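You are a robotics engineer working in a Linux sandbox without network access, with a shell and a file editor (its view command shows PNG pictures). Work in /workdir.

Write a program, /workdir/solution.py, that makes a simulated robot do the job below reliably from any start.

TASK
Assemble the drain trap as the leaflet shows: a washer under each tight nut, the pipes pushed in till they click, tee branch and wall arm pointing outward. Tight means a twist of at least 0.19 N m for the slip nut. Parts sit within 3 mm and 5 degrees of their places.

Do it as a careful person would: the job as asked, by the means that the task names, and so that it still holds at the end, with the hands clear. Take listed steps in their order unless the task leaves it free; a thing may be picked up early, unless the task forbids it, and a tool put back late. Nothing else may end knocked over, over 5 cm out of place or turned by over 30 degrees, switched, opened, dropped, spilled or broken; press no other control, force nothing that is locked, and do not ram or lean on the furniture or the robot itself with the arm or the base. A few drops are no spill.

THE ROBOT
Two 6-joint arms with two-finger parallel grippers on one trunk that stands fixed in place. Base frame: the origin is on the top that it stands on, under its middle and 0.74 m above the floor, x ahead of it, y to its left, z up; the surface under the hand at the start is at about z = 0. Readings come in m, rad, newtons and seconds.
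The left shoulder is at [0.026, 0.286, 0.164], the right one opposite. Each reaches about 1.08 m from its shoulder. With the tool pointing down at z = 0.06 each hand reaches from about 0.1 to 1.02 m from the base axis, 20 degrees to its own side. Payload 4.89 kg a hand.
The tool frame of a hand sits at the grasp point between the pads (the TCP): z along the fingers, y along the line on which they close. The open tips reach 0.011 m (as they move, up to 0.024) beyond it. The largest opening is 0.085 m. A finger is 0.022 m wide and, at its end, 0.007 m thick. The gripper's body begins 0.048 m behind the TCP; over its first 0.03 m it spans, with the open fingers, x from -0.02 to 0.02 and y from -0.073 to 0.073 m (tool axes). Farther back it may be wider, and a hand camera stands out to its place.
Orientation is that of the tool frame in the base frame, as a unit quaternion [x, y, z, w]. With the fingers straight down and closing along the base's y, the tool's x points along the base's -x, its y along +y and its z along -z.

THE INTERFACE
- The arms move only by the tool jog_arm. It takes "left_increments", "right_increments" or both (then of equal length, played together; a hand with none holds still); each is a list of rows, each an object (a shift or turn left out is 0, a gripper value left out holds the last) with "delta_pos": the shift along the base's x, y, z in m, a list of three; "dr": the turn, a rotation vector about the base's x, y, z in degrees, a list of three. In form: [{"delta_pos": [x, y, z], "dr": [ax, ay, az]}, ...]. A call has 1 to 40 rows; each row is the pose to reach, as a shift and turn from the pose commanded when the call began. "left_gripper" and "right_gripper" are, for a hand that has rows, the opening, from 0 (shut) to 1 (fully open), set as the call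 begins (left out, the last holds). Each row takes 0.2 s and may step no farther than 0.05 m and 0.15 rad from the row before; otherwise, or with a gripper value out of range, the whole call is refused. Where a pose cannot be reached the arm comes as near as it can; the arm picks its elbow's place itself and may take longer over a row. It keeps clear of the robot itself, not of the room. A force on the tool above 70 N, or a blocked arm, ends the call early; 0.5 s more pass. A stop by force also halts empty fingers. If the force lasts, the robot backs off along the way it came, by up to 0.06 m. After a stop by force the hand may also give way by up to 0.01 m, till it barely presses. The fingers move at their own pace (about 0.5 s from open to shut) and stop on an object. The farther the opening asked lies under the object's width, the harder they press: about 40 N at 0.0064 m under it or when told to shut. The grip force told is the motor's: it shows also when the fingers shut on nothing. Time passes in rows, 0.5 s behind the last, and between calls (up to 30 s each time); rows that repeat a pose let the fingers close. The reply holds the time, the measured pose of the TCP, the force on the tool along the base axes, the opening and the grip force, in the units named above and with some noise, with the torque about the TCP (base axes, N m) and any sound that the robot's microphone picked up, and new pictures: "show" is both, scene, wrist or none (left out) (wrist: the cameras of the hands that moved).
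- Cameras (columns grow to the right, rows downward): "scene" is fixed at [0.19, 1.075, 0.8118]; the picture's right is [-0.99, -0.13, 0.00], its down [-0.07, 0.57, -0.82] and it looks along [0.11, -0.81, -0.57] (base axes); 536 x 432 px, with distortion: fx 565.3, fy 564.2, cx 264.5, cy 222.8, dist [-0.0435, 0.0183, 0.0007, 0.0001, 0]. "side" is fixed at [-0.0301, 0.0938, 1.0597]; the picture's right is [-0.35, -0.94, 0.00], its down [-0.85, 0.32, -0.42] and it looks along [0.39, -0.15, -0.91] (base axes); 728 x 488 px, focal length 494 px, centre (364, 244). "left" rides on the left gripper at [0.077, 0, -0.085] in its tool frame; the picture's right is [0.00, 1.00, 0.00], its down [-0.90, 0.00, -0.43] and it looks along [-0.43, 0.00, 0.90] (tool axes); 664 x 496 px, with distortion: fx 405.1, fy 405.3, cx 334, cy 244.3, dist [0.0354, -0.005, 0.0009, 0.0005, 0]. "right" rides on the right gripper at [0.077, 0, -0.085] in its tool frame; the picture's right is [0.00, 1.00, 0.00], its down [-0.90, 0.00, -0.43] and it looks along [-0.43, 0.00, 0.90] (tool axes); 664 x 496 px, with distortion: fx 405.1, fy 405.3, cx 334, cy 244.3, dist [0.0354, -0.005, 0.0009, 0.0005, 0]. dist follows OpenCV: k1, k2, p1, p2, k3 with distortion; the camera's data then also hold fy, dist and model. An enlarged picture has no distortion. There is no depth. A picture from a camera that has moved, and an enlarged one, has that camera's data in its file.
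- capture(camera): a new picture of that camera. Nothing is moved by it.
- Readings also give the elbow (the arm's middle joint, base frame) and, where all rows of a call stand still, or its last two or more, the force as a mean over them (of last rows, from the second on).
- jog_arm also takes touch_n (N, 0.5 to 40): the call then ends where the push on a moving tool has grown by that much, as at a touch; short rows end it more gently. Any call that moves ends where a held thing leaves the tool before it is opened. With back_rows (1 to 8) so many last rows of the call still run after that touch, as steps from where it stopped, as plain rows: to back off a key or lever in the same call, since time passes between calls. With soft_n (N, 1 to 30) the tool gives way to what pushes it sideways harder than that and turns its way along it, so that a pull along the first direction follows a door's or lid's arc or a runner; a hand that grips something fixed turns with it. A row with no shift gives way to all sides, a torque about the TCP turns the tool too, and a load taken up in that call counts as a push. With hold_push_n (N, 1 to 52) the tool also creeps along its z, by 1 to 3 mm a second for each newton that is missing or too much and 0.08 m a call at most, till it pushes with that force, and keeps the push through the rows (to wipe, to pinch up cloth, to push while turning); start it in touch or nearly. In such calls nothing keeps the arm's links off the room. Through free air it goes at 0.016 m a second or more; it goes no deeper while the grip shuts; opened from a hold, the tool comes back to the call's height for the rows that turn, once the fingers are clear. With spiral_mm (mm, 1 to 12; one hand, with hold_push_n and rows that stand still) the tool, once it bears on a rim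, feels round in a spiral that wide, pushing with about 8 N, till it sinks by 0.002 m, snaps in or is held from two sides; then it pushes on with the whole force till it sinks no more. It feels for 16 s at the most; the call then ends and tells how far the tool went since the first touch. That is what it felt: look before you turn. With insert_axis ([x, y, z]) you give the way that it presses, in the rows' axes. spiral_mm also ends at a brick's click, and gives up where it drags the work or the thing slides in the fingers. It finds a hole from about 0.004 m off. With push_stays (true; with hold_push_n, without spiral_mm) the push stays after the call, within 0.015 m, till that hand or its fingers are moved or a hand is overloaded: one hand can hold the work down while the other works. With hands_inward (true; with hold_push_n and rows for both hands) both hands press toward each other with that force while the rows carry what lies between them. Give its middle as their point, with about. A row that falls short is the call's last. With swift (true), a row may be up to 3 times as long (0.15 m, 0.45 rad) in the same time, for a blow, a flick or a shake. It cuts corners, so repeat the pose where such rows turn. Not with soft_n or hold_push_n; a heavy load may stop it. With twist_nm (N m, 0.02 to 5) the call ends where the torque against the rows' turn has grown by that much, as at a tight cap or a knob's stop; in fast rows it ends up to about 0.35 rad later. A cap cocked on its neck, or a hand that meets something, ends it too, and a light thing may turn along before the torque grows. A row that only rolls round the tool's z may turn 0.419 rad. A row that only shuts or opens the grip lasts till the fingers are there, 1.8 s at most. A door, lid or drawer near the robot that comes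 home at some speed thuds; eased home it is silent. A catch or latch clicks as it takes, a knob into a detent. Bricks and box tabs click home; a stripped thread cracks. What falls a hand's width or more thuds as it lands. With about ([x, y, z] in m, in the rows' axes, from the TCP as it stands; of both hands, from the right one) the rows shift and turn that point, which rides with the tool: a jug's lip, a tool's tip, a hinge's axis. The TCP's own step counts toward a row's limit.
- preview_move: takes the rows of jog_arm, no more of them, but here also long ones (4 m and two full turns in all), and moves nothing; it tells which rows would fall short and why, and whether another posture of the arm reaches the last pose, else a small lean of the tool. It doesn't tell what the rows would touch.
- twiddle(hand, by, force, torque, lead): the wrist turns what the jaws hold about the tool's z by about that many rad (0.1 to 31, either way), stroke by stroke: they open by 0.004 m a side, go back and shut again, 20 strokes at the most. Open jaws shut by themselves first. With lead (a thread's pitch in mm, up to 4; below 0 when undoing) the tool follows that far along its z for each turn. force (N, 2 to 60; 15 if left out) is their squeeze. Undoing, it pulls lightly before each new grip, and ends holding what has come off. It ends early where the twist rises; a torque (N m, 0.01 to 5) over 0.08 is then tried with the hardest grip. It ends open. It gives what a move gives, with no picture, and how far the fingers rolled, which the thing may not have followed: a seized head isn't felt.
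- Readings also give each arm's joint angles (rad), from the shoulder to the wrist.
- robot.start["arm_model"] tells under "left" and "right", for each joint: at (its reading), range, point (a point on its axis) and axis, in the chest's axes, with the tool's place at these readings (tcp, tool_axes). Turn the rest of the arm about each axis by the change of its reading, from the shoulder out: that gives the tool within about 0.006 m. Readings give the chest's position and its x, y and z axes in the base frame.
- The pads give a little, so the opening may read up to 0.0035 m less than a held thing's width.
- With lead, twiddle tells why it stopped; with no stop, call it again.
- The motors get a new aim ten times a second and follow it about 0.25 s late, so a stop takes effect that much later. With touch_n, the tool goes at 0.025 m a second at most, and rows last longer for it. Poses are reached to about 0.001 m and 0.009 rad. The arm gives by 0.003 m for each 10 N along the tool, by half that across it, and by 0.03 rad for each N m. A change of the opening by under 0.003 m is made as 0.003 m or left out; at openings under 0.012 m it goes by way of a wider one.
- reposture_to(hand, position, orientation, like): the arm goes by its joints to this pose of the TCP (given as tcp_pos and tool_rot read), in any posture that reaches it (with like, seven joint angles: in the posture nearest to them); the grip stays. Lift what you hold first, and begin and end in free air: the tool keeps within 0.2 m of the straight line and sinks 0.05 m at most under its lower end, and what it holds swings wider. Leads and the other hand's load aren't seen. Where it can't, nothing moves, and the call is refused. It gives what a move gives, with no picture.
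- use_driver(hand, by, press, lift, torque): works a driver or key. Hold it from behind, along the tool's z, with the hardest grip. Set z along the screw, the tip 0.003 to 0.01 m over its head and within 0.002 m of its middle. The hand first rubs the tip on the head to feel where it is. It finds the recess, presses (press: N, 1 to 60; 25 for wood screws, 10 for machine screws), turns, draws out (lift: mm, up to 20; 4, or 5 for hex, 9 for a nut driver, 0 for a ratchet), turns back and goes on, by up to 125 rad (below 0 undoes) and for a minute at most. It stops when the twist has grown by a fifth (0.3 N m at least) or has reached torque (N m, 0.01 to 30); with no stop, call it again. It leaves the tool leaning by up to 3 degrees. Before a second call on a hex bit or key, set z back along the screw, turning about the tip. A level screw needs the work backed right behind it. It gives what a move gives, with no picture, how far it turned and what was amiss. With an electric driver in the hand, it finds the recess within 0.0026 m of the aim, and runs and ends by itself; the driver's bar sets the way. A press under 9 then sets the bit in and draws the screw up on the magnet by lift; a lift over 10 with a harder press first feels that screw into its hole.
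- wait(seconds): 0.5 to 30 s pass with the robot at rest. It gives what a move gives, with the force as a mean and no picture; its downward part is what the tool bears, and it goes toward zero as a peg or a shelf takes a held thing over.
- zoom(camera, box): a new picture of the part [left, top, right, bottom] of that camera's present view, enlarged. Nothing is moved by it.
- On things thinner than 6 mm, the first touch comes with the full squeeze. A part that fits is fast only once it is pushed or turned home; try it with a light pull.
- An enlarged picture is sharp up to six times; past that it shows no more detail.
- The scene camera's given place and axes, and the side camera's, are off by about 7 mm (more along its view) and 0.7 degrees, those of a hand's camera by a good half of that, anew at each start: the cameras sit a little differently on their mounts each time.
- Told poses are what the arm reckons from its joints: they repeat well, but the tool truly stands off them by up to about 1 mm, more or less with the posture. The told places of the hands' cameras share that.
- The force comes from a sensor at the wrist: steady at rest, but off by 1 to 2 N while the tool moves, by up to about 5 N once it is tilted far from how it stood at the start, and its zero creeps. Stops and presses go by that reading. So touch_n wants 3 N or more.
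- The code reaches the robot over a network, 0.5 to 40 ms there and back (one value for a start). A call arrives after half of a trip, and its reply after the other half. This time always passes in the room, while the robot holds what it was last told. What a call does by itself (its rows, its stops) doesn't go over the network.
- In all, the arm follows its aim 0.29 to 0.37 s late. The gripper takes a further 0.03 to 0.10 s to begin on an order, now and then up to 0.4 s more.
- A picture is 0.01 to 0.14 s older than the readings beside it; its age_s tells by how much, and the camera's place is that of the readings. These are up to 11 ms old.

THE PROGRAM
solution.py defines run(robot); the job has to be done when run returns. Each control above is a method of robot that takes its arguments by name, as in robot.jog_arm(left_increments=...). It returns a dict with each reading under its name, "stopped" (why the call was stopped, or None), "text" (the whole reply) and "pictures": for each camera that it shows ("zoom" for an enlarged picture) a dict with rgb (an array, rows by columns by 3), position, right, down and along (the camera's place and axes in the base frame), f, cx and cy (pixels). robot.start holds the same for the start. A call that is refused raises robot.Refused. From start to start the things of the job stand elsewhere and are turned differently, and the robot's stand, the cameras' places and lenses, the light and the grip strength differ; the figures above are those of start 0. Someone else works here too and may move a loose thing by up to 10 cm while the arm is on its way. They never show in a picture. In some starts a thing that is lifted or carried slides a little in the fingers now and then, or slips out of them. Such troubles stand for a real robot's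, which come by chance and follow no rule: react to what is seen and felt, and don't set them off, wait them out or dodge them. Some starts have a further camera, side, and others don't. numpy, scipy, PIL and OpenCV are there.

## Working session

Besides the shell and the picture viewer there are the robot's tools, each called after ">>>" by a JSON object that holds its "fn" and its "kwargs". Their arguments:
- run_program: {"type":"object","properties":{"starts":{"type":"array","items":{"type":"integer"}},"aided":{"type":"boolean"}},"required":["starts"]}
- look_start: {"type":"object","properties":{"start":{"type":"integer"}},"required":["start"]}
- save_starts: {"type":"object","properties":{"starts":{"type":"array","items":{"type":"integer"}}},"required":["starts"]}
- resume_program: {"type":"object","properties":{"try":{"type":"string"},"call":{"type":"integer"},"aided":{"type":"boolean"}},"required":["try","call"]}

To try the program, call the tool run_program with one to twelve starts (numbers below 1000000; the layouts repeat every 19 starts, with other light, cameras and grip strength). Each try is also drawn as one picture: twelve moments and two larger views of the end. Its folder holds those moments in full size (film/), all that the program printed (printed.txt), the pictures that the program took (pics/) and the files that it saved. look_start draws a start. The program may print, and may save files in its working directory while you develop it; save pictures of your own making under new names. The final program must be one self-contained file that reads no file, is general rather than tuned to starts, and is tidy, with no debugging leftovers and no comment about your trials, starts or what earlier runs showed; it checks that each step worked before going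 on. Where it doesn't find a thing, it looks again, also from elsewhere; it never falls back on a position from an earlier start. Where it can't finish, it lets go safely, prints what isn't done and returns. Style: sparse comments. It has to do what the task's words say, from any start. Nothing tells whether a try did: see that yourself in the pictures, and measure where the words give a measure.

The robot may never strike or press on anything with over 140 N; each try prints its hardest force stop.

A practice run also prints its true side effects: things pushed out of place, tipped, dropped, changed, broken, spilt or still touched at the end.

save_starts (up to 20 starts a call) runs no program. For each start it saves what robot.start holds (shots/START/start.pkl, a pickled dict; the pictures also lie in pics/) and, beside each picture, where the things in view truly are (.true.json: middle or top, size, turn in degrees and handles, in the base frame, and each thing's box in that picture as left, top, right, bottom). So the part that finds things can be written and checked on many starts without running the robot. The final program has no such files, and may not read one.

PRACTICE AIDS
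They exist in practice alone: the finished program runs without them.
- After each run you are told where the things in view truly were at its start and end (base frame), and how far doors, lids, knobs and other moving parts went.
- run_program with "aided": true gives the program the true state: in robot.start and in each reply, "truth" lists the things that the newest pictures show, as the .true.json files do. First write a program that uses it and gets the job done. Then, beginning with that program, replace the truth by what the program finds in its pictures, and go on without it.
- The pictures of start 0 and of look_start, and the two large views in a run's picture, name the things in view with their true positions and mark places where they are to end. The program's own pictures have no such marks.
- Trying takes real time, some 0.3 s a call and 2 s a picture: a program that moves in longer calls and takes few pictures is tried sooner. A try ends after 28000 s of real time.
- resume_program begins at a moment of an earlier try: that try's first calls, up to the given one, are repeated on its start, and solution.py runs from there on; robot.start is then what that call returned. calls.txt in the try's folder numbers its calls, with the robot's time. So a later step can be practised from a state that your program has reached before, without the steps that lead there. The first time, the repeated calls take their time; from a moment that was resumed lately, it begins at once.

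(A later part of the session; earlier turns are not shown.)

>>> {"fn": "run_program", "kwargs": {"starts": [0,1,4,9]}}

```text
start 0: the program ran to its end; ended at 818 s after 395 calls; force stops 0; side effects: none; picture: runs/024_start0/film.png
truly, at the start (base frame, m): clamped trap bend middle [0.221, -0.011, 0.059], turned -31.0 degrees; slip washer middle [0.251, 0.341, 0.009], turned -92.0 degrees; slip washer middle [0.248, 0.269, 0.009], turned -92.0 degrees; slip washer middle [0.245, 0.197, 0.009], turned -92.0 degrees; slip nut middle [0.228, -0.259, 0.014], turned -78.0 degrees; slip nut middle [0.245, -0.337, 0.014], turned -78.0 degrees; baffle tee middle [0.343, 0.299, 0.059], turned -92.0 degrees; wall arm middle [0.334, -0.306, 0.059], turned -78.0 degrees; slip nut middle [0.261, -0.414, 0.014], turned -78.0 degrees; tailpiece middle [0.338, 0.195, 0.047], turned -92.0 degrees; blue work t-shirt middle [0.527, 0.099, 0.04], its own corners (two of the hem, then the upper outer ends) [[0.41, 0.109, 0.002], [0.538, 0.117, 0.002], [0.426, -0.005, 0.002], [0.454, 0.169, 0.001]], the middle of its top edge [0.661, 0.075, 0.005], 13% lying open; drain trap leaflet middle [0.525, -0.3, 0.133], turned -90.0 degrees; slip washer tray middle [0.296, 0.267, 0.015], turned -92.0 degrees; folded work t-shirt middle [0.529, -0.671, 0.037], turned -89.0 degrees; folded work t-shirt middle [0.546, -0.666, 0.017], turned -91.0 degrees; shirt board middle [0.535, -0.667, 0.004], turned -90.0 degrees
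truly, at the end (base frame, m): clamped trap bend middle [0.221, -0.01, 0.059], turned -31.0 degrees; slip washer middle [0.182, 0.014, 0.206], turned -52.0 degrees; slip washer middle [0.261, -0.034, 0.12], turned -110.0 degrees; slip washer middle [0.182, 0.014, 0.12], turned -103.0 degrees; slip nut middle [0.182, 0.014, 0.117], turned -71.0 degrees; slip nut middle [0.26, -0.034, 0.117], turned -92.0 degrees; baffle tee middle [0.17, 0.021, 0.149], turned -31.0 degrees; wall arm middle [0.31, -0.065, 0.149], turned -31.0 degrees; slip nut middle [0.182, 0.014, 0.203], turned -86.0 degrees; tailpiece middle [0.182, 0.014, 0.223], turned -82.0 degrees; slip washer tray middle [0.296, 0.267, 0.015], turned -92.0 degrees; blue work t-shirt middle [0.527, 0.099, 0.04], its own corners (two of the hem, then the upper outer ends) [[0.41, 0.109, 0.002], [0.538, 0.117, 0.002], [0.426, -0.005, 0.002], [0.454, 0.169, 0.001]], the middle of its top edge [0.661, 0.075, 0.005], 13% lying open; grinding chamber leaflet middle [0.629, -0.115, 0.813], turned -90.0 degrees
.3  0.2] part [339.2 194.   89.6] y-0.0 t0.0 s0.92
take tailpiece [338.9 194.   95.6] y-60.3 l[-0.1 -0.2] part [339.4 194.2  89.5] y-0.0 t0.0 s0.96
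 closed [338.9 194.2  95.8] y-60.3 l[ 0.2 -0.1] 43.5 [-0.5  0.5  1.8] 36.4
 seat [210.6 -38.1 326.6] y-60.3 l[ 0.4 -0.1] [182.5  12.8 204. ] y0.0 t0.0 s0.58 change [ 0.2  1.  -0.4]
 held [211.  -37.8 320. ] y-0.0 t0.1 s0.94 change [0.3 0.4 0.3]
 held [182.5  12.5 312.3] y-0.0 t0.1 s0.93 change [0.1 0.1 0.2]
  gap [-0.1 -0.3  2.8] [-0.1 -0.2 -0.7] False
  push [182.   12.3 273.7] [ 0.  -0.1  0. ]
  push [182.   12.2 273.6] [-0.3  0.4  4.6]
  push [182.1  12.  273.6] [-0.4  0.6  7.2]
  push [182.4  12.2 273.4] [-0.6 -0.3 11.7]
  push [182.9  12.1 271.6] [-0.6  0.  11.6]
  push [182.7  11.9 271.5] [-0.6  0.1 14.3]
  push [183.1  12.  271.4] [-0.8 -0.4 16.7]
  ! t808 snap |  [182.3  11.8 270.2] y-60.3 l[ 0.  -0.4]
  push [182.3  11.8 270.2] [-1.6 -0.6 16.9]
 placed [182.2  12.7 265.8] y-0.0 t0.0 s0.90 off [-0.3 -0.1  0.8]
END 0 t818 real 451

start 1: the program ran to its end; ended at 781 s after 923 calls; force stops 0; side effects: none; picture: runs/024_start1/film.png
truly, at the start (base frame, m): clamped trap bend middle [0.304, -0.002, 0.059], turned 84.0 degrees; slip washer middle [0.225, 0.329, 0.009], turned -92.0 degrees; slip washer middle [0.222, 0.257, 0.009], turned -92.0 degrees; slip washer middle [0.22, 0.185, 0.009], turned -92.0 degrees; slip nut middle [0.214, -0.226, 0.014], turned -77.0 degrees; slip nut middle [0.231, -0.303, 0.014], turned -77.0 degrees; baffle tee middle [0.316, 0.288, 0.059], turned -92.0 degrees; wall arm middle [0.32, -0.271, 0.059], turned -77.0 degrees; slip nut middle [0.248, -0.38, 0.014], turned -77.0 degrees; tailpiece middle [0.313, 0.184, 0.047], turned -92.0 degrees; drain trap leaflet middle [0.52, -0.297, 0.133], turned -92.0 degrees; blue work t-shirt middle [0.527, 0.099, 0.04], its own corners (two of the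 hem, then the upper outer ends) [[0.41, 0.109, 0.002], [0.538, 0.117, 0.002], [0.426, -0.005, 0.002], [0.454, 0.169, 0.001]], the middle of its top edge [0.661, 0.075, 0.005], 13% lying open; folded work t-shirt middle [0.529, -0.671, 0.037], turned -89.0 degrees; folded work t-shirt middle [0.546, -0.666, 0.017], turned -91.0 degrees; slip washer tray middle [0.27, 0.256, 0.015], turned -92.0 degrees; disposer motor leaflet middle [0.629, 0.345, 0.813], turned -90.0 degrees
truly, at the end (base frame, m): clamped trap bend middle [0.303, -0.001, 0.059], turned 83.0 degrees; slip washer middle [0.225, 0.329, 0.009], turned -92.0 degrees; slip washer middle [0.308, 0.045, 0.12], turned -110.0 degrees; slip washer middle [0.298, -0.046, 0.12], turned -93.0 degrees; slip nut middle [0.297, -0.047, 0.117], turned 68.0 degrees; slip nut middle [0.308, 0.045, 0.117], turned -92.0 degrees; baffle tee middle [0.29, -0.057, 0.15], turned 55.0 degrees; wall arm middle [0.32, -0.271, 0.059], turned -77.0 degrees; slip nut middle [0.248, -0.381, 0.014], turned -79.0 degrees; tailpiece middle [0.313, 0.184, 0.047], turned -92.0 degrees; slip nut tray middle [0.274, -0.293, 0.038], turned -77.0 degrees; drain trap leaflet middle [0.52, -0.297, 0.133], turned -92.0 degrees; blue work t-shirt middle [0.527, 0.099, 0.04], its own corners (two of the hem, then the upper outer ends) [[0.409, 0.108, 0.002], [0.538, 0.117, 0.002], [0.426, -0.005, 0.002], [0.457, 0.172, 0.001]], the middle of its top edge [0.661, 0.075, 0.005], 13% lying open; grinding chamber leaflet middle [0.629, -0.115, 0.813], turned -90.0 degrees; slip washer tray middle [0.27, 0.256, 0.015], turned -92.0 degrees
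3 at its end (1 is at the shoulder); short by 0.008 m and 0.0 rad; another posture of the arm reaches 
  no [300. 200. 310.] y30.0 l[0. 0.] cost 105.6 left hand would fall short: row 1 (row 1: joint 3 at its end (1 is at the shoulder); short by 0.008 m and 0.0 rad; another posture of the arm reaches 
  no [300. 200. 310.] y-180.0 l[0. 0.] cost 130.4 left hand would fall short: row 1 (row 1: joint 3 at its end (1 is at the shoulder); short by 0.007 m and 0.0 rad; another posture of the arm reaches 
  no [300. 200. 310.] y60.0 l[0. 0.] cost 139.6 left hand would fall short: row 1 (row 1: joint 3 at its end (1 is at the shoulder); short by 0.007 m and 0.0 rad; another posture of the arm reaches 
  no [300. 200. 310.] y90.0 l[0. 0.] cost 171.6 left hand would fall short: row 1 (row 1: joint 3 at its end (1 is at the shoulder); short by 0.007 m and 0.0 rad; another posture of the arm reaches 
The hand is not back at its resting place because the place is out of reach.
END 6 t780 real 550

start 4: the program ran to its end; ended at 987 s after 448 calls; force stops 0; side effects: none; picture: runs/024_start4/film.png
truly, at the start (base frame, m): clamped trap bend middle [0.17, -0.09, 0.059], turned 1.0 degrees; slip washer middle [0.197, 0.277, 0.009], turned -89.0 degrees; slip washer middle [0.199, 0.205, 0.009], turned -89.0 degrees; slip washer middle [0.201, 0.133, 0.009], turned -89.0 degrees; slip nut middle [0.201, -0.289, 0.014], turned -86.0 degrees; slip nut middle [0.206, -0.368, 0.014], turned -86.0 degrees; baffle tee middle [0.291, 0.241, 0.059], turned -89.0 degrees; wall arm middle [0.299, -0.349, 0.059], turned -86.0 degrees; slip nut middle [0.212, -0.447, 0.014], turned -86.0 degrees; tailpiece middle [0.294, 0.138, 0.047], turned -89.0 degrees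; drain trap leaflet middle [0.484, -0.338, 0.133], turned -92.0 degrees; blue work t-shirt middle [0.477, 0.048, 0.04], its own corners (two of the hem, then the upper outer ends) [[0.36, 0.058, 0.002], [0.488, 0.067, 0.002], [0.376, -0.056, 0.002], [0.404, 0.119, 0.001]], the middle of its top edge [0.611, 0.024, 0.005], 13% lying open; slip nut tray middle [0.25, -0.365, 0.038], turned -86.0 degrees
truly, at the end (base frame, m): clamped trap bend middle [0.169, -0.089, 0.059], turned 0.0 degrees; slip washer middle [0.286, 0.294, 0.009], turned -88.0 degrees; slip washer middle [0.215, -0.088, 0.12], turned -133.0 degrees; slip washer middle [0.123, -0.089, 0.12], turned -110.0 degrees; slip nut middle [0.123, -0.089, 0.117], turned -80.0 degrees; slip nut middle [0.215, -0.088, 0.117], turned -119.0 degrees; baffle tee middle [0.11, -0.09, 0.15], turned 3.0 degrees; wall arm middle [0.299, -0.349, 0.059], turned -86.0 degrees; slip nut middle [0.212, -0.447, 0.014], turned -86.0 degrees; tailpiece middle [0.294, 0.138, 0.047], turned -89.0 degrees; slip washer tray middle [0.247, 0.206, 0.015], turned -89.0 degrees; grinding chamber leaflet middle [0.579, -0.165, 0.813], turned -90.0 degrees; blue work t-shirt middle [0.477, 0.048, 0.04], its own corners (two of the hem, then the upper outer ends) [[0.36, 0.058, 0.002], [0.488, 0.067, 0.002], [0.376, -0.056, 0.002], [0.404, 0.119, 0.001]], the middle of its top edge [0.611, 0.024, 0.005], 13% lying open
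2.5 t90.0 s0.00 -> [228.2 292.3   7.2] y48.6 t87.6 s0.20
 board [168.1 -89.1 119. ] y0.4 t0.0 s0.72
TROUBLE t743 the tee is not to be found
  glance tee [222.1 288.8  22. ] y52.5 t90.0 s0.00 -> [226.  293.2  12.6] y45.4 t84.9 s0.21
 board [168.3 -88.8 119. ] y0.5 t0.0 s0.78
TROUBLE t804 the tee is not to be found
  glance tee [222.1 290.8  22. ] y52.5 t90.0 s0.00 -> [221.5 284.9   7.5] y52.5 t79.8 s0.24
 board [168.3 -88.6 119. ] y0.5 t0.0 s0.71
TROUBLE t864 the tee is not to be found
  glance tee [222.1 288.8  22. ] y52.5 t90.0 s0.00 -> [220.7 284.    3.5] y52.5 t80.5 s0.21
 board [168.1 -88.8 119. ] y0.4 t0.0 s0.74
TROUBLE t923 the tee is not to be found
  glance tee [222.1 290.8  22. ] y52.5 t90.0 s0.00 -> [221.5 284.7   5.7] y52.7 t80.0 s0.22
 board [168.4 -88.8 119. ] y0.5 t0.0 s0.73
TROUBLE t982 the tee is not to be found
Stopped because the tee is not to be found. Not done: tee, room for the wall arm, wall arm, washer on the tee, nut on the tee, tailpiece.
END 6 t987 real 596

start 9: the program ran to its end; ended at 601 s after 307 calls; force stops 0; side effects: none; picture: runs/024_start9/film.png
truly, at the start (base frame, m): clamped trap bend middle [0.273, 0.008, 0.059], turned 167.0 degrees; slip washer middle [0.228, 0.34, 0.009], turned -90.0 degrees; slip washer middle [0.228, 0.268, 0.009], turned -90.0 degrees; slip washer middle [0.228, 0.196, 0.009], turned -90.0 degrees; slip nut middle [0.241, -0.251, 0.014], turned -82.0 degrees; slip nut middle [0.252, -0.329, 0.014], turned -82.0 degrees; baffle tee middle [0.321, 0.301, 0.059], turned -90.0 degrees; wall arm middle [0.343, -0.304, 0.059], turned -82.0 degrees; slip nut middle [0.263, -0.408, 0.014], turned -82.0 degrees; tailpiece middle [0.321, 0.198, 0.047], turned -90.0 degrees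; drain trap leaflet middle [0.53, -0.289, 0.133], turned -88.0 degrees; blue work t-shirt middle [0.527, 0.098, 0.04], its own corners (two of the hem, then the upper outer ends) [[0.41, 0.108, 0.002], [0.538, 0.117, 0.002], [0.426, -0.006, 0.002], [0.454, 0.169, 0.001]], the middle of its top edge [0.661, 0.074, 0.005], 13% lying open; slip washer tray middle [0.276, 0.268, 0.015], turned -90.0 degrees; folded work t-shirt middle [0.529, -0.671, 0.037], turned -89.0 degrees; folded work t-shirt middle [0.546, -0.666, 0.017], turned -91.0 degrees; shirt board middle [0.535, -0.667, 0.004], turned -90.0 degrees
truly, at the end (base frame, m): clamped trap bend middle [0.272, 0.009, 0.059], turned 165.0 degrees; slip washer middle [0.228, 0.34, 0.009], turned -90.0 degrees; slip washer middle [0.229, 0.02, 0.12], turned 167.0 degrees; slip washer middle [0.317, -0.003, 0.12], turned -91.0 degrees; slip nut middle [0.317, -0.003, 0.117], turned -77.0 degrees; slip nut middle [0.241, -0.251, 0.014], turned -110.0 degrees; baffle tee middle [0.321, 0.301, 0.059], turned -90.0 degrees; wall arm middle [0.343, -0.304, 0.059], turned -82.0 degrees; slip nut middle [0.228, 0.02, 0.123], turned -110.0 degrees; tailpiece middle [0.321, 0.198, 0.047], turned -90.0 degrees; slip washer tray middle [0.276, 0.268, 0.015], turned -90.0 degrees; blue work t-shirt middle [0.527, 0.098, 0.04], its own corners (two of the hem, then the upper outer ends) [[0.41, 0.108, 0.002], [0.538, 0.117, 0.002], [0.426, -0.006, 0.002], [0.454, 0.169, 0.001]], the middle of its top edge [0.661, 0.074, 0.005], 13% lying open; grinding chamber leaflet middle [0.629, -0.115, 0.813], turned -90.0 degrees
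3   8.5 119.5] y165.5 t0.0 s0.75
 seat [253.6 -35.1 176.7] y-64.8 l[0.7 0.4] [229.2  20.5 119.3] y0.0 t0.0 s0.22 change [ 0.4  2.5 -0.2]
TROUBLE t557 the trap is not where it was
 board [272.5   8.4 119.5] y165.5 t0.0 s0.75
 seat [253.9 -35.  175.7] y-64.9 l[0.4 0.4] [228.5  20.1 119.7] y-0.0 t0.0 s0.32 change [-0.3  2.1  0.2]
TROUBLE t563 the trap is not where it was
 board [272.2   8.4 119.5] y165.5 t0.0 s0.75
 seat [253.5 -34.7 175.8] y-64.9 l[0.6 0.5] [228.4  20.3 119.6] y-0.0 t0.0 s0.29 change [-0.4  2.3  0.1]
TROUBLE t570 the trap is not where it was
 board [272.3   8.6 119.5] y165.5 t0.0 s0.69
 seat [253.6 -35.3 175.1] y-64.8 l[0.6 0.3] [229.2  20.6 119.3] y0.0 t0.0 s0.22 change [ 0.4  2.6 -0.2]
TROUBLE t576 the trap is not where it was
Stopped because the trap is not where it was. Not done: nut on B, tee, room for the wall arm, wall arm, washer on the tee, nut on the tee, tailpiece.
 held [ 240.8 -252.6  171.3] y-20.0 t0.7 s0.85 change [ -0.7  -1.3 -10.5]
END 7 t601 real 422
```

```bash
cd /workdir; for s in 0 1; do echo "#### $s"; grep -vE "^  push|^     \?|^ cal|^  twist|^ twiddle|^   (washer|slip|tee|wall|tail)|^  no " runs/024_start$s/printed.txt | cut -c1-170 | awk '/PLAN|SLIP/{p=1;n=0} p{print; n++} /^==/{if(n>3)p=0}' | head -120; done
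```

```text
#### 0
PLAN {'washer': [1, 58], 'slip nut': [2, 13], 'wall arm': [0, 40]}
== finding the trap t2 real 3
 board found [219.  -13.5 118. ] y148.7 t0.0 s0.44
calibrated [ 4.2 -0.5  4.4] [-0.07, -0.41, -0.05] [221.5 -12.3 118.4] y148.5 t0.0 s0.00 share 0.81
 label -1 [295.2 107.6 170.1] y-121.6 l[-6.9  4.4] [36.2 27.7 28.6]
trap [221.5 -12.3 118.4] y-31.5 t0.0 s0.00
== washer on A t92 real 78
SLIP wall arm [260.1 -35.2 171.8] y-31.7 l[-0.1 -0.1]
 placed [260.9 -35.7 184.6] y-31.8 t0.1 s0.84 off [-0.  -0.6  0.7]
 onto [266.3 -38.8 246.8] y-70.0 l[0.1 0.1] [261.  -35.3 186. ] y-31.9 t0.1 s0.75
  ! t485 snap |  [266.2 -38.6 219.6] y-70.0 l[-0.4 -0.4]
 placed [260.8 -35.2 185.1] y-31.4 t0.3 s0.81 off [-0.1  0.5  0.5]
== washer on the tee t491 real 246
SLIP washer [224.1 105.6 241.7] y-57.4 l[13.4  8.7]
TROUBLE t513 the arm was stopped on its way
  glance washer [182.3  11.7 210.6] y-31.5 t0.0 s0.00 -> [168.9   2.9 216.2] y-150.1 t38.0 s0.21
  glance washer [235.   98.8  18.5] y0.0 t0.0 s0.00 -> [233.6  99.1   9.3] y0.0 t1.0 s0.93
  glance washer [ 321.2 -262.5   18.5] y0.0 t0.0 s0.00 -> [ 320.6 -245.7   37. ] y0.0 t2.1 s0.46
  glance washer [ 347.2 -196.1   14. ] y60.0 t90.0 s0.00 -> [ 359.5 -218.     0.8] y48.0 t71.8 s0.11
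  glance washer [ 322.4 -264.    14.1] y-0.0 t0.0 s0.30 -> [ 320.5 -247.5   34.5] y-0.0 t2.8 s0.44
  glance washer [345.3 296.3  13.3] y-0.0 t0.0 s0.45 -> [343.5 284.5  33.9] y60.0 t11.5 s0.44
  examined washer [233.5  98.5  10.2] y-120.0 t0.6 s0.84
take washer [233.   98.6 151.2] y-119.9 l[ 0.  -0.5] part [233.8  98.3   9.6] y-120.1 t0.4 s0.97
take washer [234.4  98.3  26.3] y-119.9 l[-0.5  0.1] part [234.   98.5   9.3] y-120.1 t0.7 s0.99
 closed [234.4  98.2  26.4] y-119.9 l[-0.5  0.1] 43.5 [0.1 0.4 0.7] 39.6
 seat [211.4 -38.7 253.1] y-59.7 l[ 0.3 -0. ] [182.5  12.3 204.7] y-0.0 t0.0 s0.97 change [0.2 0.5 0.3]
 held [212.3 -39.5 235.4] y-59.9 t0.4 s0.96 change [-1.4  0.4  0.7]
 held [183.   12.7 228.5] y-59.9 t0.1 s1.00 change [ 0.3  0.2 -0.3]
  gap [ 0.1  0.2 -0.5] [-0.4 -0.1  0.7] True
  gap [ 0.1  0.2 -0.5] [-0.4 -0.1  0.7] True
  gap [ 0.1  0.2 -0.5] [-0.4 -0.1  0.7] True
 placed [182.2  12.7 210.6] y-0.0 t0.5 s0.96 off [-0.3  0.5 -0.3]
== nut on the tee t581 real 302
SLIP slip nut [ 242.2 -270.7  165.7] y-60.1 l[-0.3 -0.1]
TROUBLE t602 the arm was stopped on its way
  glance slip nut [182.3  11.7 219.4] y-31.5 t0.0 s0.00 -> [182.4   9.8 188.8] y150.0 t22.8 s0.34
  glance slip nut [ 251.3 -358.8   24. ] y0.0 t0.0 s0.00 -> [ 252.2 -356.4   23. ] y0.0 t0.7 s0.85
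  glance slip nut [ 327.4 -266.6   70. ] y105.0 t90.0 s0.00 -> [ 324.1 -268.3   45.1] y-120.0 t142.9 s0.22
  glance slip nut [ 322.8 -249.    23.4] y0.0 t0.0 s0.46 -> [ 322.2 -250.2   -6.8] y-120.1 t5.5 s0.51
  examined slip nut [ 253.6 -356.1   24.9] y0.0 t1.1 s0.69
take slip nut [ 253.6 -356.1  151.8] y-45.2 l[ 1.3 -0.3] part [ 254.  -356.6   23.7] y0.0 t0.7 s0.85
take slip nut [ 254.1 -356.3   29.7] y-45.2 l[0.6 0.6] part [ 254.  -356.5   24.3] y0.0 t0.5 s0.64
 closed [ 254.  -356.3   29.9] y-45.2 l[0.6 0.6] 57.0 [-0.3  0.   0.2] 39.7
 seat [206.8 -40.6 258.3] y-65.1 l[0.4 0.4] [182.7  12.9 204.5] y-0.0 t0.0 s0.89 change [0.4 1.2 0.1]
 held [207.1 -39.8 252.9] y-19.9 t0.5 s0.79 change [ 0.8  0.6 -0.2]
 held [182.2  13.1 244.1] y-19.9 t0.2 s0.84 change [-0.  -0.2  0.4]
  gap [-0.4 -0.4 -0.1] [-0.8 -0.1  0.5] True
 placed [182.1  12.1 219.3] y0.0 t0.1 s0.78 off [-0.6 -0.8 -0.2]
 onto [182.8  12.3 258. ] y-70.0 l[-0.3 -0.1] [182.2  12.3 219.3] y0.0 t0.1 s0.82
 placed [182.   12.3 213.4] y0.0 t0.2 s0.84 off [-0.2  0.  -0.1]
== tailpiece t768 real 427
#### 1
PLAN {'washer': [0, 45], 'slip nut': [1, 10], 'tee': [0, 30], 'tailpiece': [0, 27]}
== finding the trap t2 real 3
 board found [304.8   0.2 118. ] y83.6 t0.0 s0.62
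calibrated [-4.8  1.5  0.8] [0.38, 0.07, -0.27] [303.7  -3.6 118.7] y83.9 t0.0 s0.00 share 0.77
 label -1 [415.3 -15.9 178.6] y-186.3 l[-0.5 -2. ] [36.5 29.7  7.8]
trap [303.7  -3.6 118.7] y83.9 t0.0 s0.00
== washer on A t93 real 78
SLIP washer [219.2 258.8 142.2] y-45.2 l[5.7 5.4]
TROUBLE t260 the arm was stopped on its way
  glance washer [308.6  42.1 124.9] y83.9 t0.0 s0.00 -> [314.2  56.5 146.6] y60.0 t38.5 s0.19
  glance washer [220.9 252.9  13.2] y-0.0 t0.0 s0.58 -> [221.3 253.7  14.9] y-0.0 t0.5 s0.91
  examined washer [221.6 254.3  14.4] y180.0 t0.6 s0.83
take washer [219.1 257.1 152.2] y-44.9 l[5.2 5.2] part [221.5 254.2  14.5] y180.0 t0.3 s0.96
take washer [218.7 256.7  33. ] y-44.9 l[5.8 5.7] part [221.4 254.4  14.4] y180.0 t0.2 s0.97
 closed [218.7 256.6  33. ] y-44.9 l[6.2 5.7] 42.9 [0.3 0.6 0.2] 30.4
 seat [331.8  -7.3 177.4] y-65.0 l[7.5 3.4] [308.7  42.4 118.8] y-0.0 t0.0 s0.96 change [0.  0.3 0.1]
 held [333.  -10.8 158.5] y159.9 t2.3 s0.79 change [-0.2 -0.4  0.3]
 held [308.4  42.6 142.9] y160.0 t0.8 s0.99 change [ 0.  -0.1 -0.5]
  gap [-0.3  0.1  0.3] [-0.1  0.7  1.6] True
  gap [-0.3  0.1  0.3] [-0.1  0.7  1.6] True
  gap [-0.3  0.1  0.3] [-0.1  0.7  1.6] True
 placed [308.4  42.2 124.4] y0.0 t0.7 s0.89 off [-0.2 -0.2 -0.6]
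== nut on B t318 real 171
SLIP slip nut [ 261.5 -323.8  165.5] y-48.3 l[0.3 0.6]
TROUBLE t455 the arm was stopped on its way
  glance slip nut [308.6  42.1 133.7] y83.9 t0.0 s0.00 -> [309.1  40.1 106.2] y179.9 t8.9 s0.41
  glance slip nut [ 246.9 -381.7   25.1] y-0.0 t0.0 s0.39 -> [ 247.  -383.1   24.1] y-0.0 t0.6 s0.72
  glance slip nut [ 230.4 -303.9   23.7] y-0.0 t0.0 s0.39 -> [ 230.4 -304.9   23. ] y0.0 t0.6 s0.78
  examined slip nut [ 230.8 -304.3   25.1] y0.0 t0.3 s0.58
take slip nut [ 230.6 -304.5  151.8] y-45.0 l[ 0.3 -0.2] part [ 231.2 -304.3   24.3] y0.0 t0.8 s0.81
take slip nut [ 231.4 -304.6   30.3] y-45.2 l[0.7 0.7] part [ 230.7 -304.2   24.8] y0.0 t0.3 s0.63
 closed [ 231.4 -304.6   30.4] y-45.2 l[0.7 0.7] 57.0 [-0.1  0.6  0.5] 30.6
 seat [333.4 -11.5 174.8] y-64.8 l[0.4 0.4] [308.3  42.6 119.2] y-0.0 t0.0 s0.87 change [-0.3  0.4  0.5]
 held [332.5 -11.3 169.6] y-19.7 t0.2 s0.79 change [-0.2 -0.7 -0.4]
 held [308.7  43.2 159. ] y-20.2 t0.4 s0.74 change [0.1 0.3 0.2]
  gap [ 0.3 -0.1  0.1] [0.2 0.4 1.1] True
 placed [308.7  42.2 133.6] y0.0 t0.1 s0.84 off [ 0.4 -0.3 -0.6]
 onto [308.4  42.2 172.4] y-69.6 l[-0.1 -0.2] [308.6  42.1 133.8] y0.0 t0.1 s0.84
 placed [308.6  43.4 127.2] y-0.0 t0.3 s0.85 off [-0.   1.2 -0.5]
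== tee t609 real 394
SLIP tee [339.9  30.5 258.7] y11.5 l[-0.1 -0.4]
TROUBLE t634 the arm was stopped on its way
  glance tee [298.8 -49.4 204.7] y-96.1 t0.0 s0.00 -> [290.8 -52.8 165.4] y-87.0 t13.7 s0.25
  glance tee [411.2 192.9  22. ] y150.0 t90.0 s0.00 -> [408.3 182.1  27.4] y147.1 t96.5 s0.75
  examined tee [409.  183.6  24.8] y147.1 t97.5 s0.55
  glance tee [411.2 182.9  22. ] y150.0 t90.0 s0.00 -> [408.  185.8  31.6] y148.6 t93.2 s0.59
 board [302.4  -2.4 118.7] y83.2 t0.0 s0.92
take tee [402.5 182.9 172.7] y-124.4 l[-32.7  -9.3] part [409.3 184.1  25.2] y146.8 t98.0 s0.71
 short 1.0747263845331951 [2.  2.2 0.1] [-0.34, 0.16, -0.16]
take tee [403.  182.9  37.6] y-124.0 l[-32.7  -8.6] part [409.6 184.   25.9] y146.9 t97.9 s0.40
 closed [402.9 183.   37.6] y-124.0 l[-32.7  -8.6] 50.3 [ 1.4  2.3 -1.6] 30.9
 held [298.2 -49.9 260.9] y-127.3 t2.1 s0.66 change [ 1.3 -0.4 -0.4]
 held [298.8 -48.7 251.5] y-126.3 t0.1 s0.63 change [0.1 0.  0.2]
  gap [-0.7 -0.7  3.4] [0.5 0.7 3.4] False
TROUBLE t760 the place is out of reach
TROUBLE t763 the place is out of reach
TROUBLE t765 the place is out of reach
TROUBLE t767 the place is out of reach
TROUBLE t769 the place is out of reach
TROUBLE t771 the place is out of reach
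TROUBLE t774 the place is out of reach
TROUBLE t776 the place is out of reach
TROUBLE t778 the place is out of reach
Stopped because the place is out of reach. Not done: tee, room for the wall arm, wall arm, washer on the tee, nut on the tee, tailpiece.
The hand is not back at its resting place because the place is out of reach.
END 6 t780 real 550 
                                                                                                                                                                          
```

```bash
cd /workdir && for s in 4 9; do echo "#### $s"; grep -vE "^  push|^     \?|^ cal|^  twist|^ twiddle|^   (washer|slip|tee|wall|tail)|^  no " runs/024_start$s/printed.txt | cut -c1-170 | awk '/PLAN|SLIP/{p=1;n=0} p{print; n++} /^==/{if(n>3)p=0}' | head -90; done
```

```text
#### 4
PLAN {'washer': [0, 46], 'slip nut': [1, 57], 'wall arm': [0, 40], 'tee': [0, 34], 'tailpiece': [0, 52]}
== finding the trap t4 real 3
 board found [172.2 -87.3 118. ] y1.8 t0.0 s0.67
calibrated [-1.9 -2.7 -6.6] [-0.06, -0.11, 0.32] [169.  -90.2 119. ] y1.5 t0.0 s0.00 share 0.78
 label -1 [ 149.7 -227.4  170.5] y71.5 l[ 7.8 -2.6] [43.7 38.9 11.5]
trap [169.  -90.2 119. ] y1.5 t0.0 s0.00
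== washer on A t107 real 80
SLIP washer [201.8 176.9 165.6] y-46.7 l[0.2 0.2]
TROUBLE t267 the arm was stopped on its way
  glance washer [215.  -89.  125.2] y1.5 t0.0 s0.00 -> [ 220.3 -101.3  137.8] y-60.0 t35.1 s0.22
  glance washer [197.1 205.6  13.4] y-0.0 t0.0 s0.76 -> [197.9 205.4  14.7] y-0.0 t0.2 s0.95
  examined washer [197.4 205.1  14.2] y180.0 t0.6 s0.73
take washer [193.9 206.1 152.2] y-15.1 l[1.7 7.3] part [197.4 205.1  14.4] y179.9 t0.1 s0.96
take washer [193.8 206.   32.9] y-15.1 l[2.3 7.5] part [197.6 205.2  14.5] y179.9 t0.1 s0.99
 closed [193.8 206.   33.1] y-15.1 l[2.3 7.5] 43.2 [-0.9  0.5  1.6] 27.6
 seat [ 246.1 -133.5  168. ] y-55.1 l[6.7 4.5] [214.6 -88.9 119.6] y-0.0 t0.0 s0.97 change [-0.5  0.1  0.6]
 held [ 248.  -137.2  149. ] y140.0 t0.8 s0.99 change [-0.4 -0.6  0.3]
 held [214.2 -88.6 143.4] y140.0 t0.1 s0.99 change [ 0.2 -0.4 -0. ]
  gap [ 0.2  0.2 -0.6] [-1.3  0.3  0.4] True
  gap [ 0.2  0.2 -0.6] [-1.3  0.3  0.4] True
  gap [ 0.2  0.2 -0.6] [-1.3  0.3  0.4] True
 placed [214.8 -88.6 125.2] y0.0 t0.5 s0.92 off [ 0.3  0.3 -0.6]
== nut on B t327 real 173
SLIP tee [162.8 -49.9 259.7] y45.8 l[-0.2  0.2]
TROUBLE t462 the arm was stopped on its way
  glance tee [123.  -91.4 205. ] y-178.5 t0.0 s0.00 -> [115.6 -95.3 168.1] y-178.6 t5.0 s0.20
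  glance tee [208.4 243.8  22. ] y120.0 t90.0 s0.00 -> [215.1 232.1  29.9] y118.0 t91.3 s0.68
  glance tee [139.6 158.7  22. ] y-45.0 t90.0 s0.00 -> [131.4 142.3  36.6] y-42.8 t84.1 s0.18
  examined tee [214.4 232.5  31.6] y117.8 t90.3 s0.65
 board [168.2 -88.1 119. ] y0.6 t0.0 s0.83
take tee [209.7 229.1 154.4] y-151.7 l[-5.6 14.3] part [215.  232.6  30.1] y117.5 t91.5 s0.71
take tee [210.5 229.9  41.7] y-152.3 l[-5.9 15.4] part [213.9 231.8  29.7] y117.5 t91.4 s0.61
 closed [209.7 228.8  41.7] y-152.3 l[-6.  15.3] 50.1 [-0.4  0.2  1.1] 27.9
 held [122.7 -90.  261.8] y-178.6 t0.6 s0.69 change [ 1.5 -0.9  1. ]
 held [122.8 -90.8 251.6] y-178.7 t0.3 s0.68 change [-0.1  0.  -0.1]
  gap [-0.1  0.3 30.8] [-2.8  0.9  1.8] True
  gap [-0.2  0.2  3. ] [-3.2  4.1  2.9] False
TROUBLE t553 the arm was stopped on its way
 board [168.9 -88.2 119. ] y0.5 t0.0 s0.67
TROUBLE t557 the tee is not to be found
  glance tee [222.1 290.8  22. ] y52.5 t90.0 s0.00 -> [230.7 300.6  51.8] y48.1 t89.8 s0.20
  glance tee [292.6 203.2  22. ] y-172.5 t90.0 s0.00 -> [294.  220.   -5.3] y-161.8 t104.6 s0.20
 board [168.2 -89.1 119. ] y0.5 t0.0 s0.75
TROUBLE t623 the tee is not to be found
  glance tee [222.1 288.8  22. ] y52.5 t90.0 s0.00 -> [225.6 291.7  17.7] y45.1 t81.4 s0.18
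 board [168.4 -88.9 119. ] y0.5 t0.0 s0.77
TROUBLE t683 the tee is not to be found
  glance tee [222.1 290.8  22. ] y52.5 t90.0 s0.00 -> [228.2 292.3   7.2] y48.6 t87.6 s0.20
 board [168.1 -89.1 119. ] y0.4 t0.0 s0.72
TROUBLE t743 the tee is not to be found
  glance tee [222.1 288.8  22. ] y52.5 t90.0 s0.00 -> [226.  293.2  12.6] y45.4 t84.9 s0.21
 board [168.3 -88.8 119. ] y0.5 t0.0 s0.78
TROUBLE t804 the tee is not to be found
  glance tee [222.1 290.8  22. ] y52.5 t90.0 s0.00 -> [221.5 284.9   7.5] y52.5 t79.8 s0.24
 board [168.3 -88.6 119. ] y0.5 t0.0 s0.71
TROUBLE t864 the tee is not to be found
  glance tee [222.1 288.8  22. ] y52.5 t90.0 s0.00 -> [220.7 284.    3.5] y52.5 t80.5 s0.21
 board [168.1 -88.8 119. ] y0.4 t0.0 s0.74
TROUBLE t923 the tee is not to be found
  glance tee [222.1 290.8  22. ] y52.5 t90.0 s0.00 -> [221.5 284.7   5.7] y52.7 t80.0 s0.22
 board [168.4 -88.8 119. ] y0.5 t0.0 s0.73
TROUBLE t982 the tee is not to be found
Stopped because the tee is not to be found. Not done: tee, room for the wall arm, wall arm, washer on the tee, nut on the tee, tailpiece.
END 6 t987 real 596 
                                                                                                                                                                          
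#### 9
PLAN {'washer': [1, 53], 'slip nut': [1, 35], 'tee': [0, 40], 'tailpiece': [0, 36]}
== finding the trap t2 real 3
 board found [269.3   7.4 118. ] y166.6 t0.0 s0.52
calibrated [-1.6  0.2  2.4] [-0.41, 0.18, -0.06] [273.6   7.4 119.5] y166.7 t0.0 s0.00 share 0.73
 label -1 [306.4 144.8 170.7] y-103.4 l[-7.7  1.8] [51.2 43.4 15.2]
trap [273.6   7.4 119.5] y166.7 t0.0 s0.00
== washer on A t91 real 71
SLIP slip nut [229.2  18.9 140.6] y-65.2 l[-0.3  0. ]
 placed [229.6  22.9 132.7] y0.0 t0.8 s0.27 off [ 0.9  4.3 -2. ]
TROUBLE t337 the slip nut is not to be found
  glance slip nut [228.7  18.6 134.8] y0.0 t0.0 s0.00 -> [228.2  19.5 133.5] y0.0 t0.4 s0.76
  examined slip nut [228.   19.9 135.2] y-0.0 t1.7 s0.63
  glance slip nut [223.8  20.  135. ] y0.0 t0.0 s0.00 -> [227.3  19.9 133.7] y-0.0 t0.8 s0.84
  glance slip nut [234.7  38.8  14. ] y15.0 t90.0 s0.00 -> [216.5  32.7   3.1] y-120.1 t88.7 s0.39
  glance slip nut [265. 195.  70.] y0.0 t90.0 s0.00 -> [266.1 200.7  96.7] y120.0 t69.9 s0.03
  glance slip nut [323.1 237.6  27. ] y0.0 t0.0 s0.71 -> [323.1 240.   22.4] y0.0 t0.1 s0.49
  glance slip nut [ 336.9 -255.2   25. ] y0.0 t0.0 s0.39 -> [ 338.2 -267.1    1.7] y-120.0 t12.1 s0.26
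  examined slip nut [313.6 241.5  22.4] y180.0 t36.7 s0.15
  glance slip nut [216.2  11.2  70. ] y90.0 t90.0 s0.00 -> [221.7  16.7  86.5] y-48.0 t69.8 s0.28
  glance slip nut [226.2  53.8 125. ] y90.0 t90.0 s0.00 -> [225.4  31.3 138.8] y-96.0 t70.1 s0.30
  glance slip nut [166.2 -51.3  14. ] y120.0 t90.0 s0.00 -> [154.6 -68.5   3.2] y-24.0 t90.3 s0.36
  glance slip nut [101.2  15.   70. ] y90.0 t90.0 s0.00 -> [ 84.  -18.4  75.5] y0.0 t0.0 s0.00
  glance slip nut [323.1 183.6  25.7] y0.0 t0.0 s0.63 -> [323.  182.3  21.1] y0.0 t0.3 s0.58
  glance slip nut [324.  289.7  24.3] y0.0 t0.0 s0.37 -> [323.3 288.   32. ] y-120.0 t166.3 s0.35
  glance slip nut [227.  337.   23.4] y0.0 t0.0 s0.31 -> [228.6 341.6  -3.4] y30.0 t24.6 s0.26
  glance slip nut [324.8 200.6  21.4] y0.0 t0.0 s0.31 -> [323.4 191.3  -3.3] y0.0 t2.6 s0.31
  examined slip nut [323.7 187.7  -4.1] y90.0 t37.1 s0.22
  glance slip nut [ 252.4 -330.1   23.9] y-0.0 t0.0 s0.52 -> [ 252.2 -330.3   24.5] y-0.0 t0.6 s0.82
  glance slip nut [276.7  -9.5  25.4] y-0.0 t0.0 s0.28 -> [267.7 -37.6  22.9] y-120.0 t144.2 s0.28
  examined slip nut [ 252.2 -329.9   25.5] y0.0 t0.8 s0.74
take slip nut [ 252.2 -330.7  151.8] y-44.9 l[ 1. -0.] part [ 252.9 -330.    24.7] y0.0 t0.6 s0.85
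take slip nut [ 253.2 -329.7   31.1] y-44.9 l[0.5 0.5] part [ 252.5 -329.8   25.6] y0.0 t0.1 s0.68
 closed [ 253.2 -329.7   31.2] y-44.9 l[0.5 0.5] 56.4 [-0.7  0.5  0.9] 32.7
 seat [253.9 -35.2 176. ] y-65.0 l[0.3 0.2] [228.6  20.2 119.7] y-0.0 t0.0 s0.32 change [-0.2  2.2  0.2]
TROUBLE t524 the trap is not where it was
 board [272.3   8.3 119.5] y165.5 t0.0 s0.75
 seat [253.4 -34.7 175.9] y-65.0 l[0.6 0.6] [228.2  20.6 119.7] y-0.0 t0.0 s0.32 change [-0.6  2.5  0.2]
TROUBLE t531 the trap is not where it was
 board [272.4   8.4 119.5] y165.5 t0.0 s0.78
 seat [253.6 -34.9 175.9] y-64.8 l[0.5 0.4] [228.   20.  119.3] y0.0 t0.0 s0.32 change [-0.8  2.  -0.2]
TROUBLE t537 the trap is not where it was
 board [272.5   8.4 119.5] y165.5 t0.0 s0.75
 seat [253.6 -34.7 175.9] y-64.8 l[0.6 0.3] [228.6  20.3 119.5] y0.0 t0.0 s0.31 change [-0.2  2.3 -0. ]
TROUBLE t544 the trap is not where it was
 board [272.2   8.4 119.5] y165.5 t0.0 s0.77
 seat [253.7 -35.3 175.8] y-65.3 l[0.4 0.2] [227.9  19.8 119.2] y0.0 t0.0 s0.30 change [-0.9  1.8 -0.3]
TROUBLE t550 the trap is not where it was
 board [272.3   8.5 119.5] y165.5 t0.0 s0.75
 seat [253.6 -35.1 176.7] y-64.8 l[0.7 0.4] [229.2  20.5 119.3] y0.0 t0.0 s0.22 change [ 0.4  2.5 -0.2]
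TROUBLE t557 the trap is not where it was
 board [272.5   8.4 119.5] y165.5 t0.0 s0.75
 seat [253.9 -35.  175.7] y-64.9 l[0.4 0.4] [228.5  20.1 119.7] y-0.0 t0.0 s0.32 change [-0.3  2.1  0.2]
TROUBLE t563 the trap is not where it was
 board [272.2   8.4 119.5] y165.5 t0.0 s0.75
 seat [253.5 -34.7 175.8] y-64.9 l[0.6 0.5] [228.4  20.3 119.6] y-0.0 t0.0 s0.29 change [-0.4  2.3  0.1]
TROUBLE t570 the trap is not where it was
 board [272.3   8.6 119.5] y165.5 t0.0 s0.69
 seat [253.6 -35.3 175.1] y-64.8 l[0.6 0.3] [229.2  20.6 119.3] y0.0 t0.0 s0.22 change [ 0.4  2.6 -0.2]
TROUBLE t576 the trap is not where it was
Stopped because the trap is not where it was. Not done: nut on B, tee, room for the wall arm, wall arm, washer on the tee, nut on the tee, tailpiece.
 held [ 240.8 -252.6  171.3] y-20.0 t0.7 s0.85 change [ -0.7  -1.3 -10.5]
END 7 t601 real 422 
                                                                                                                                                                          
```

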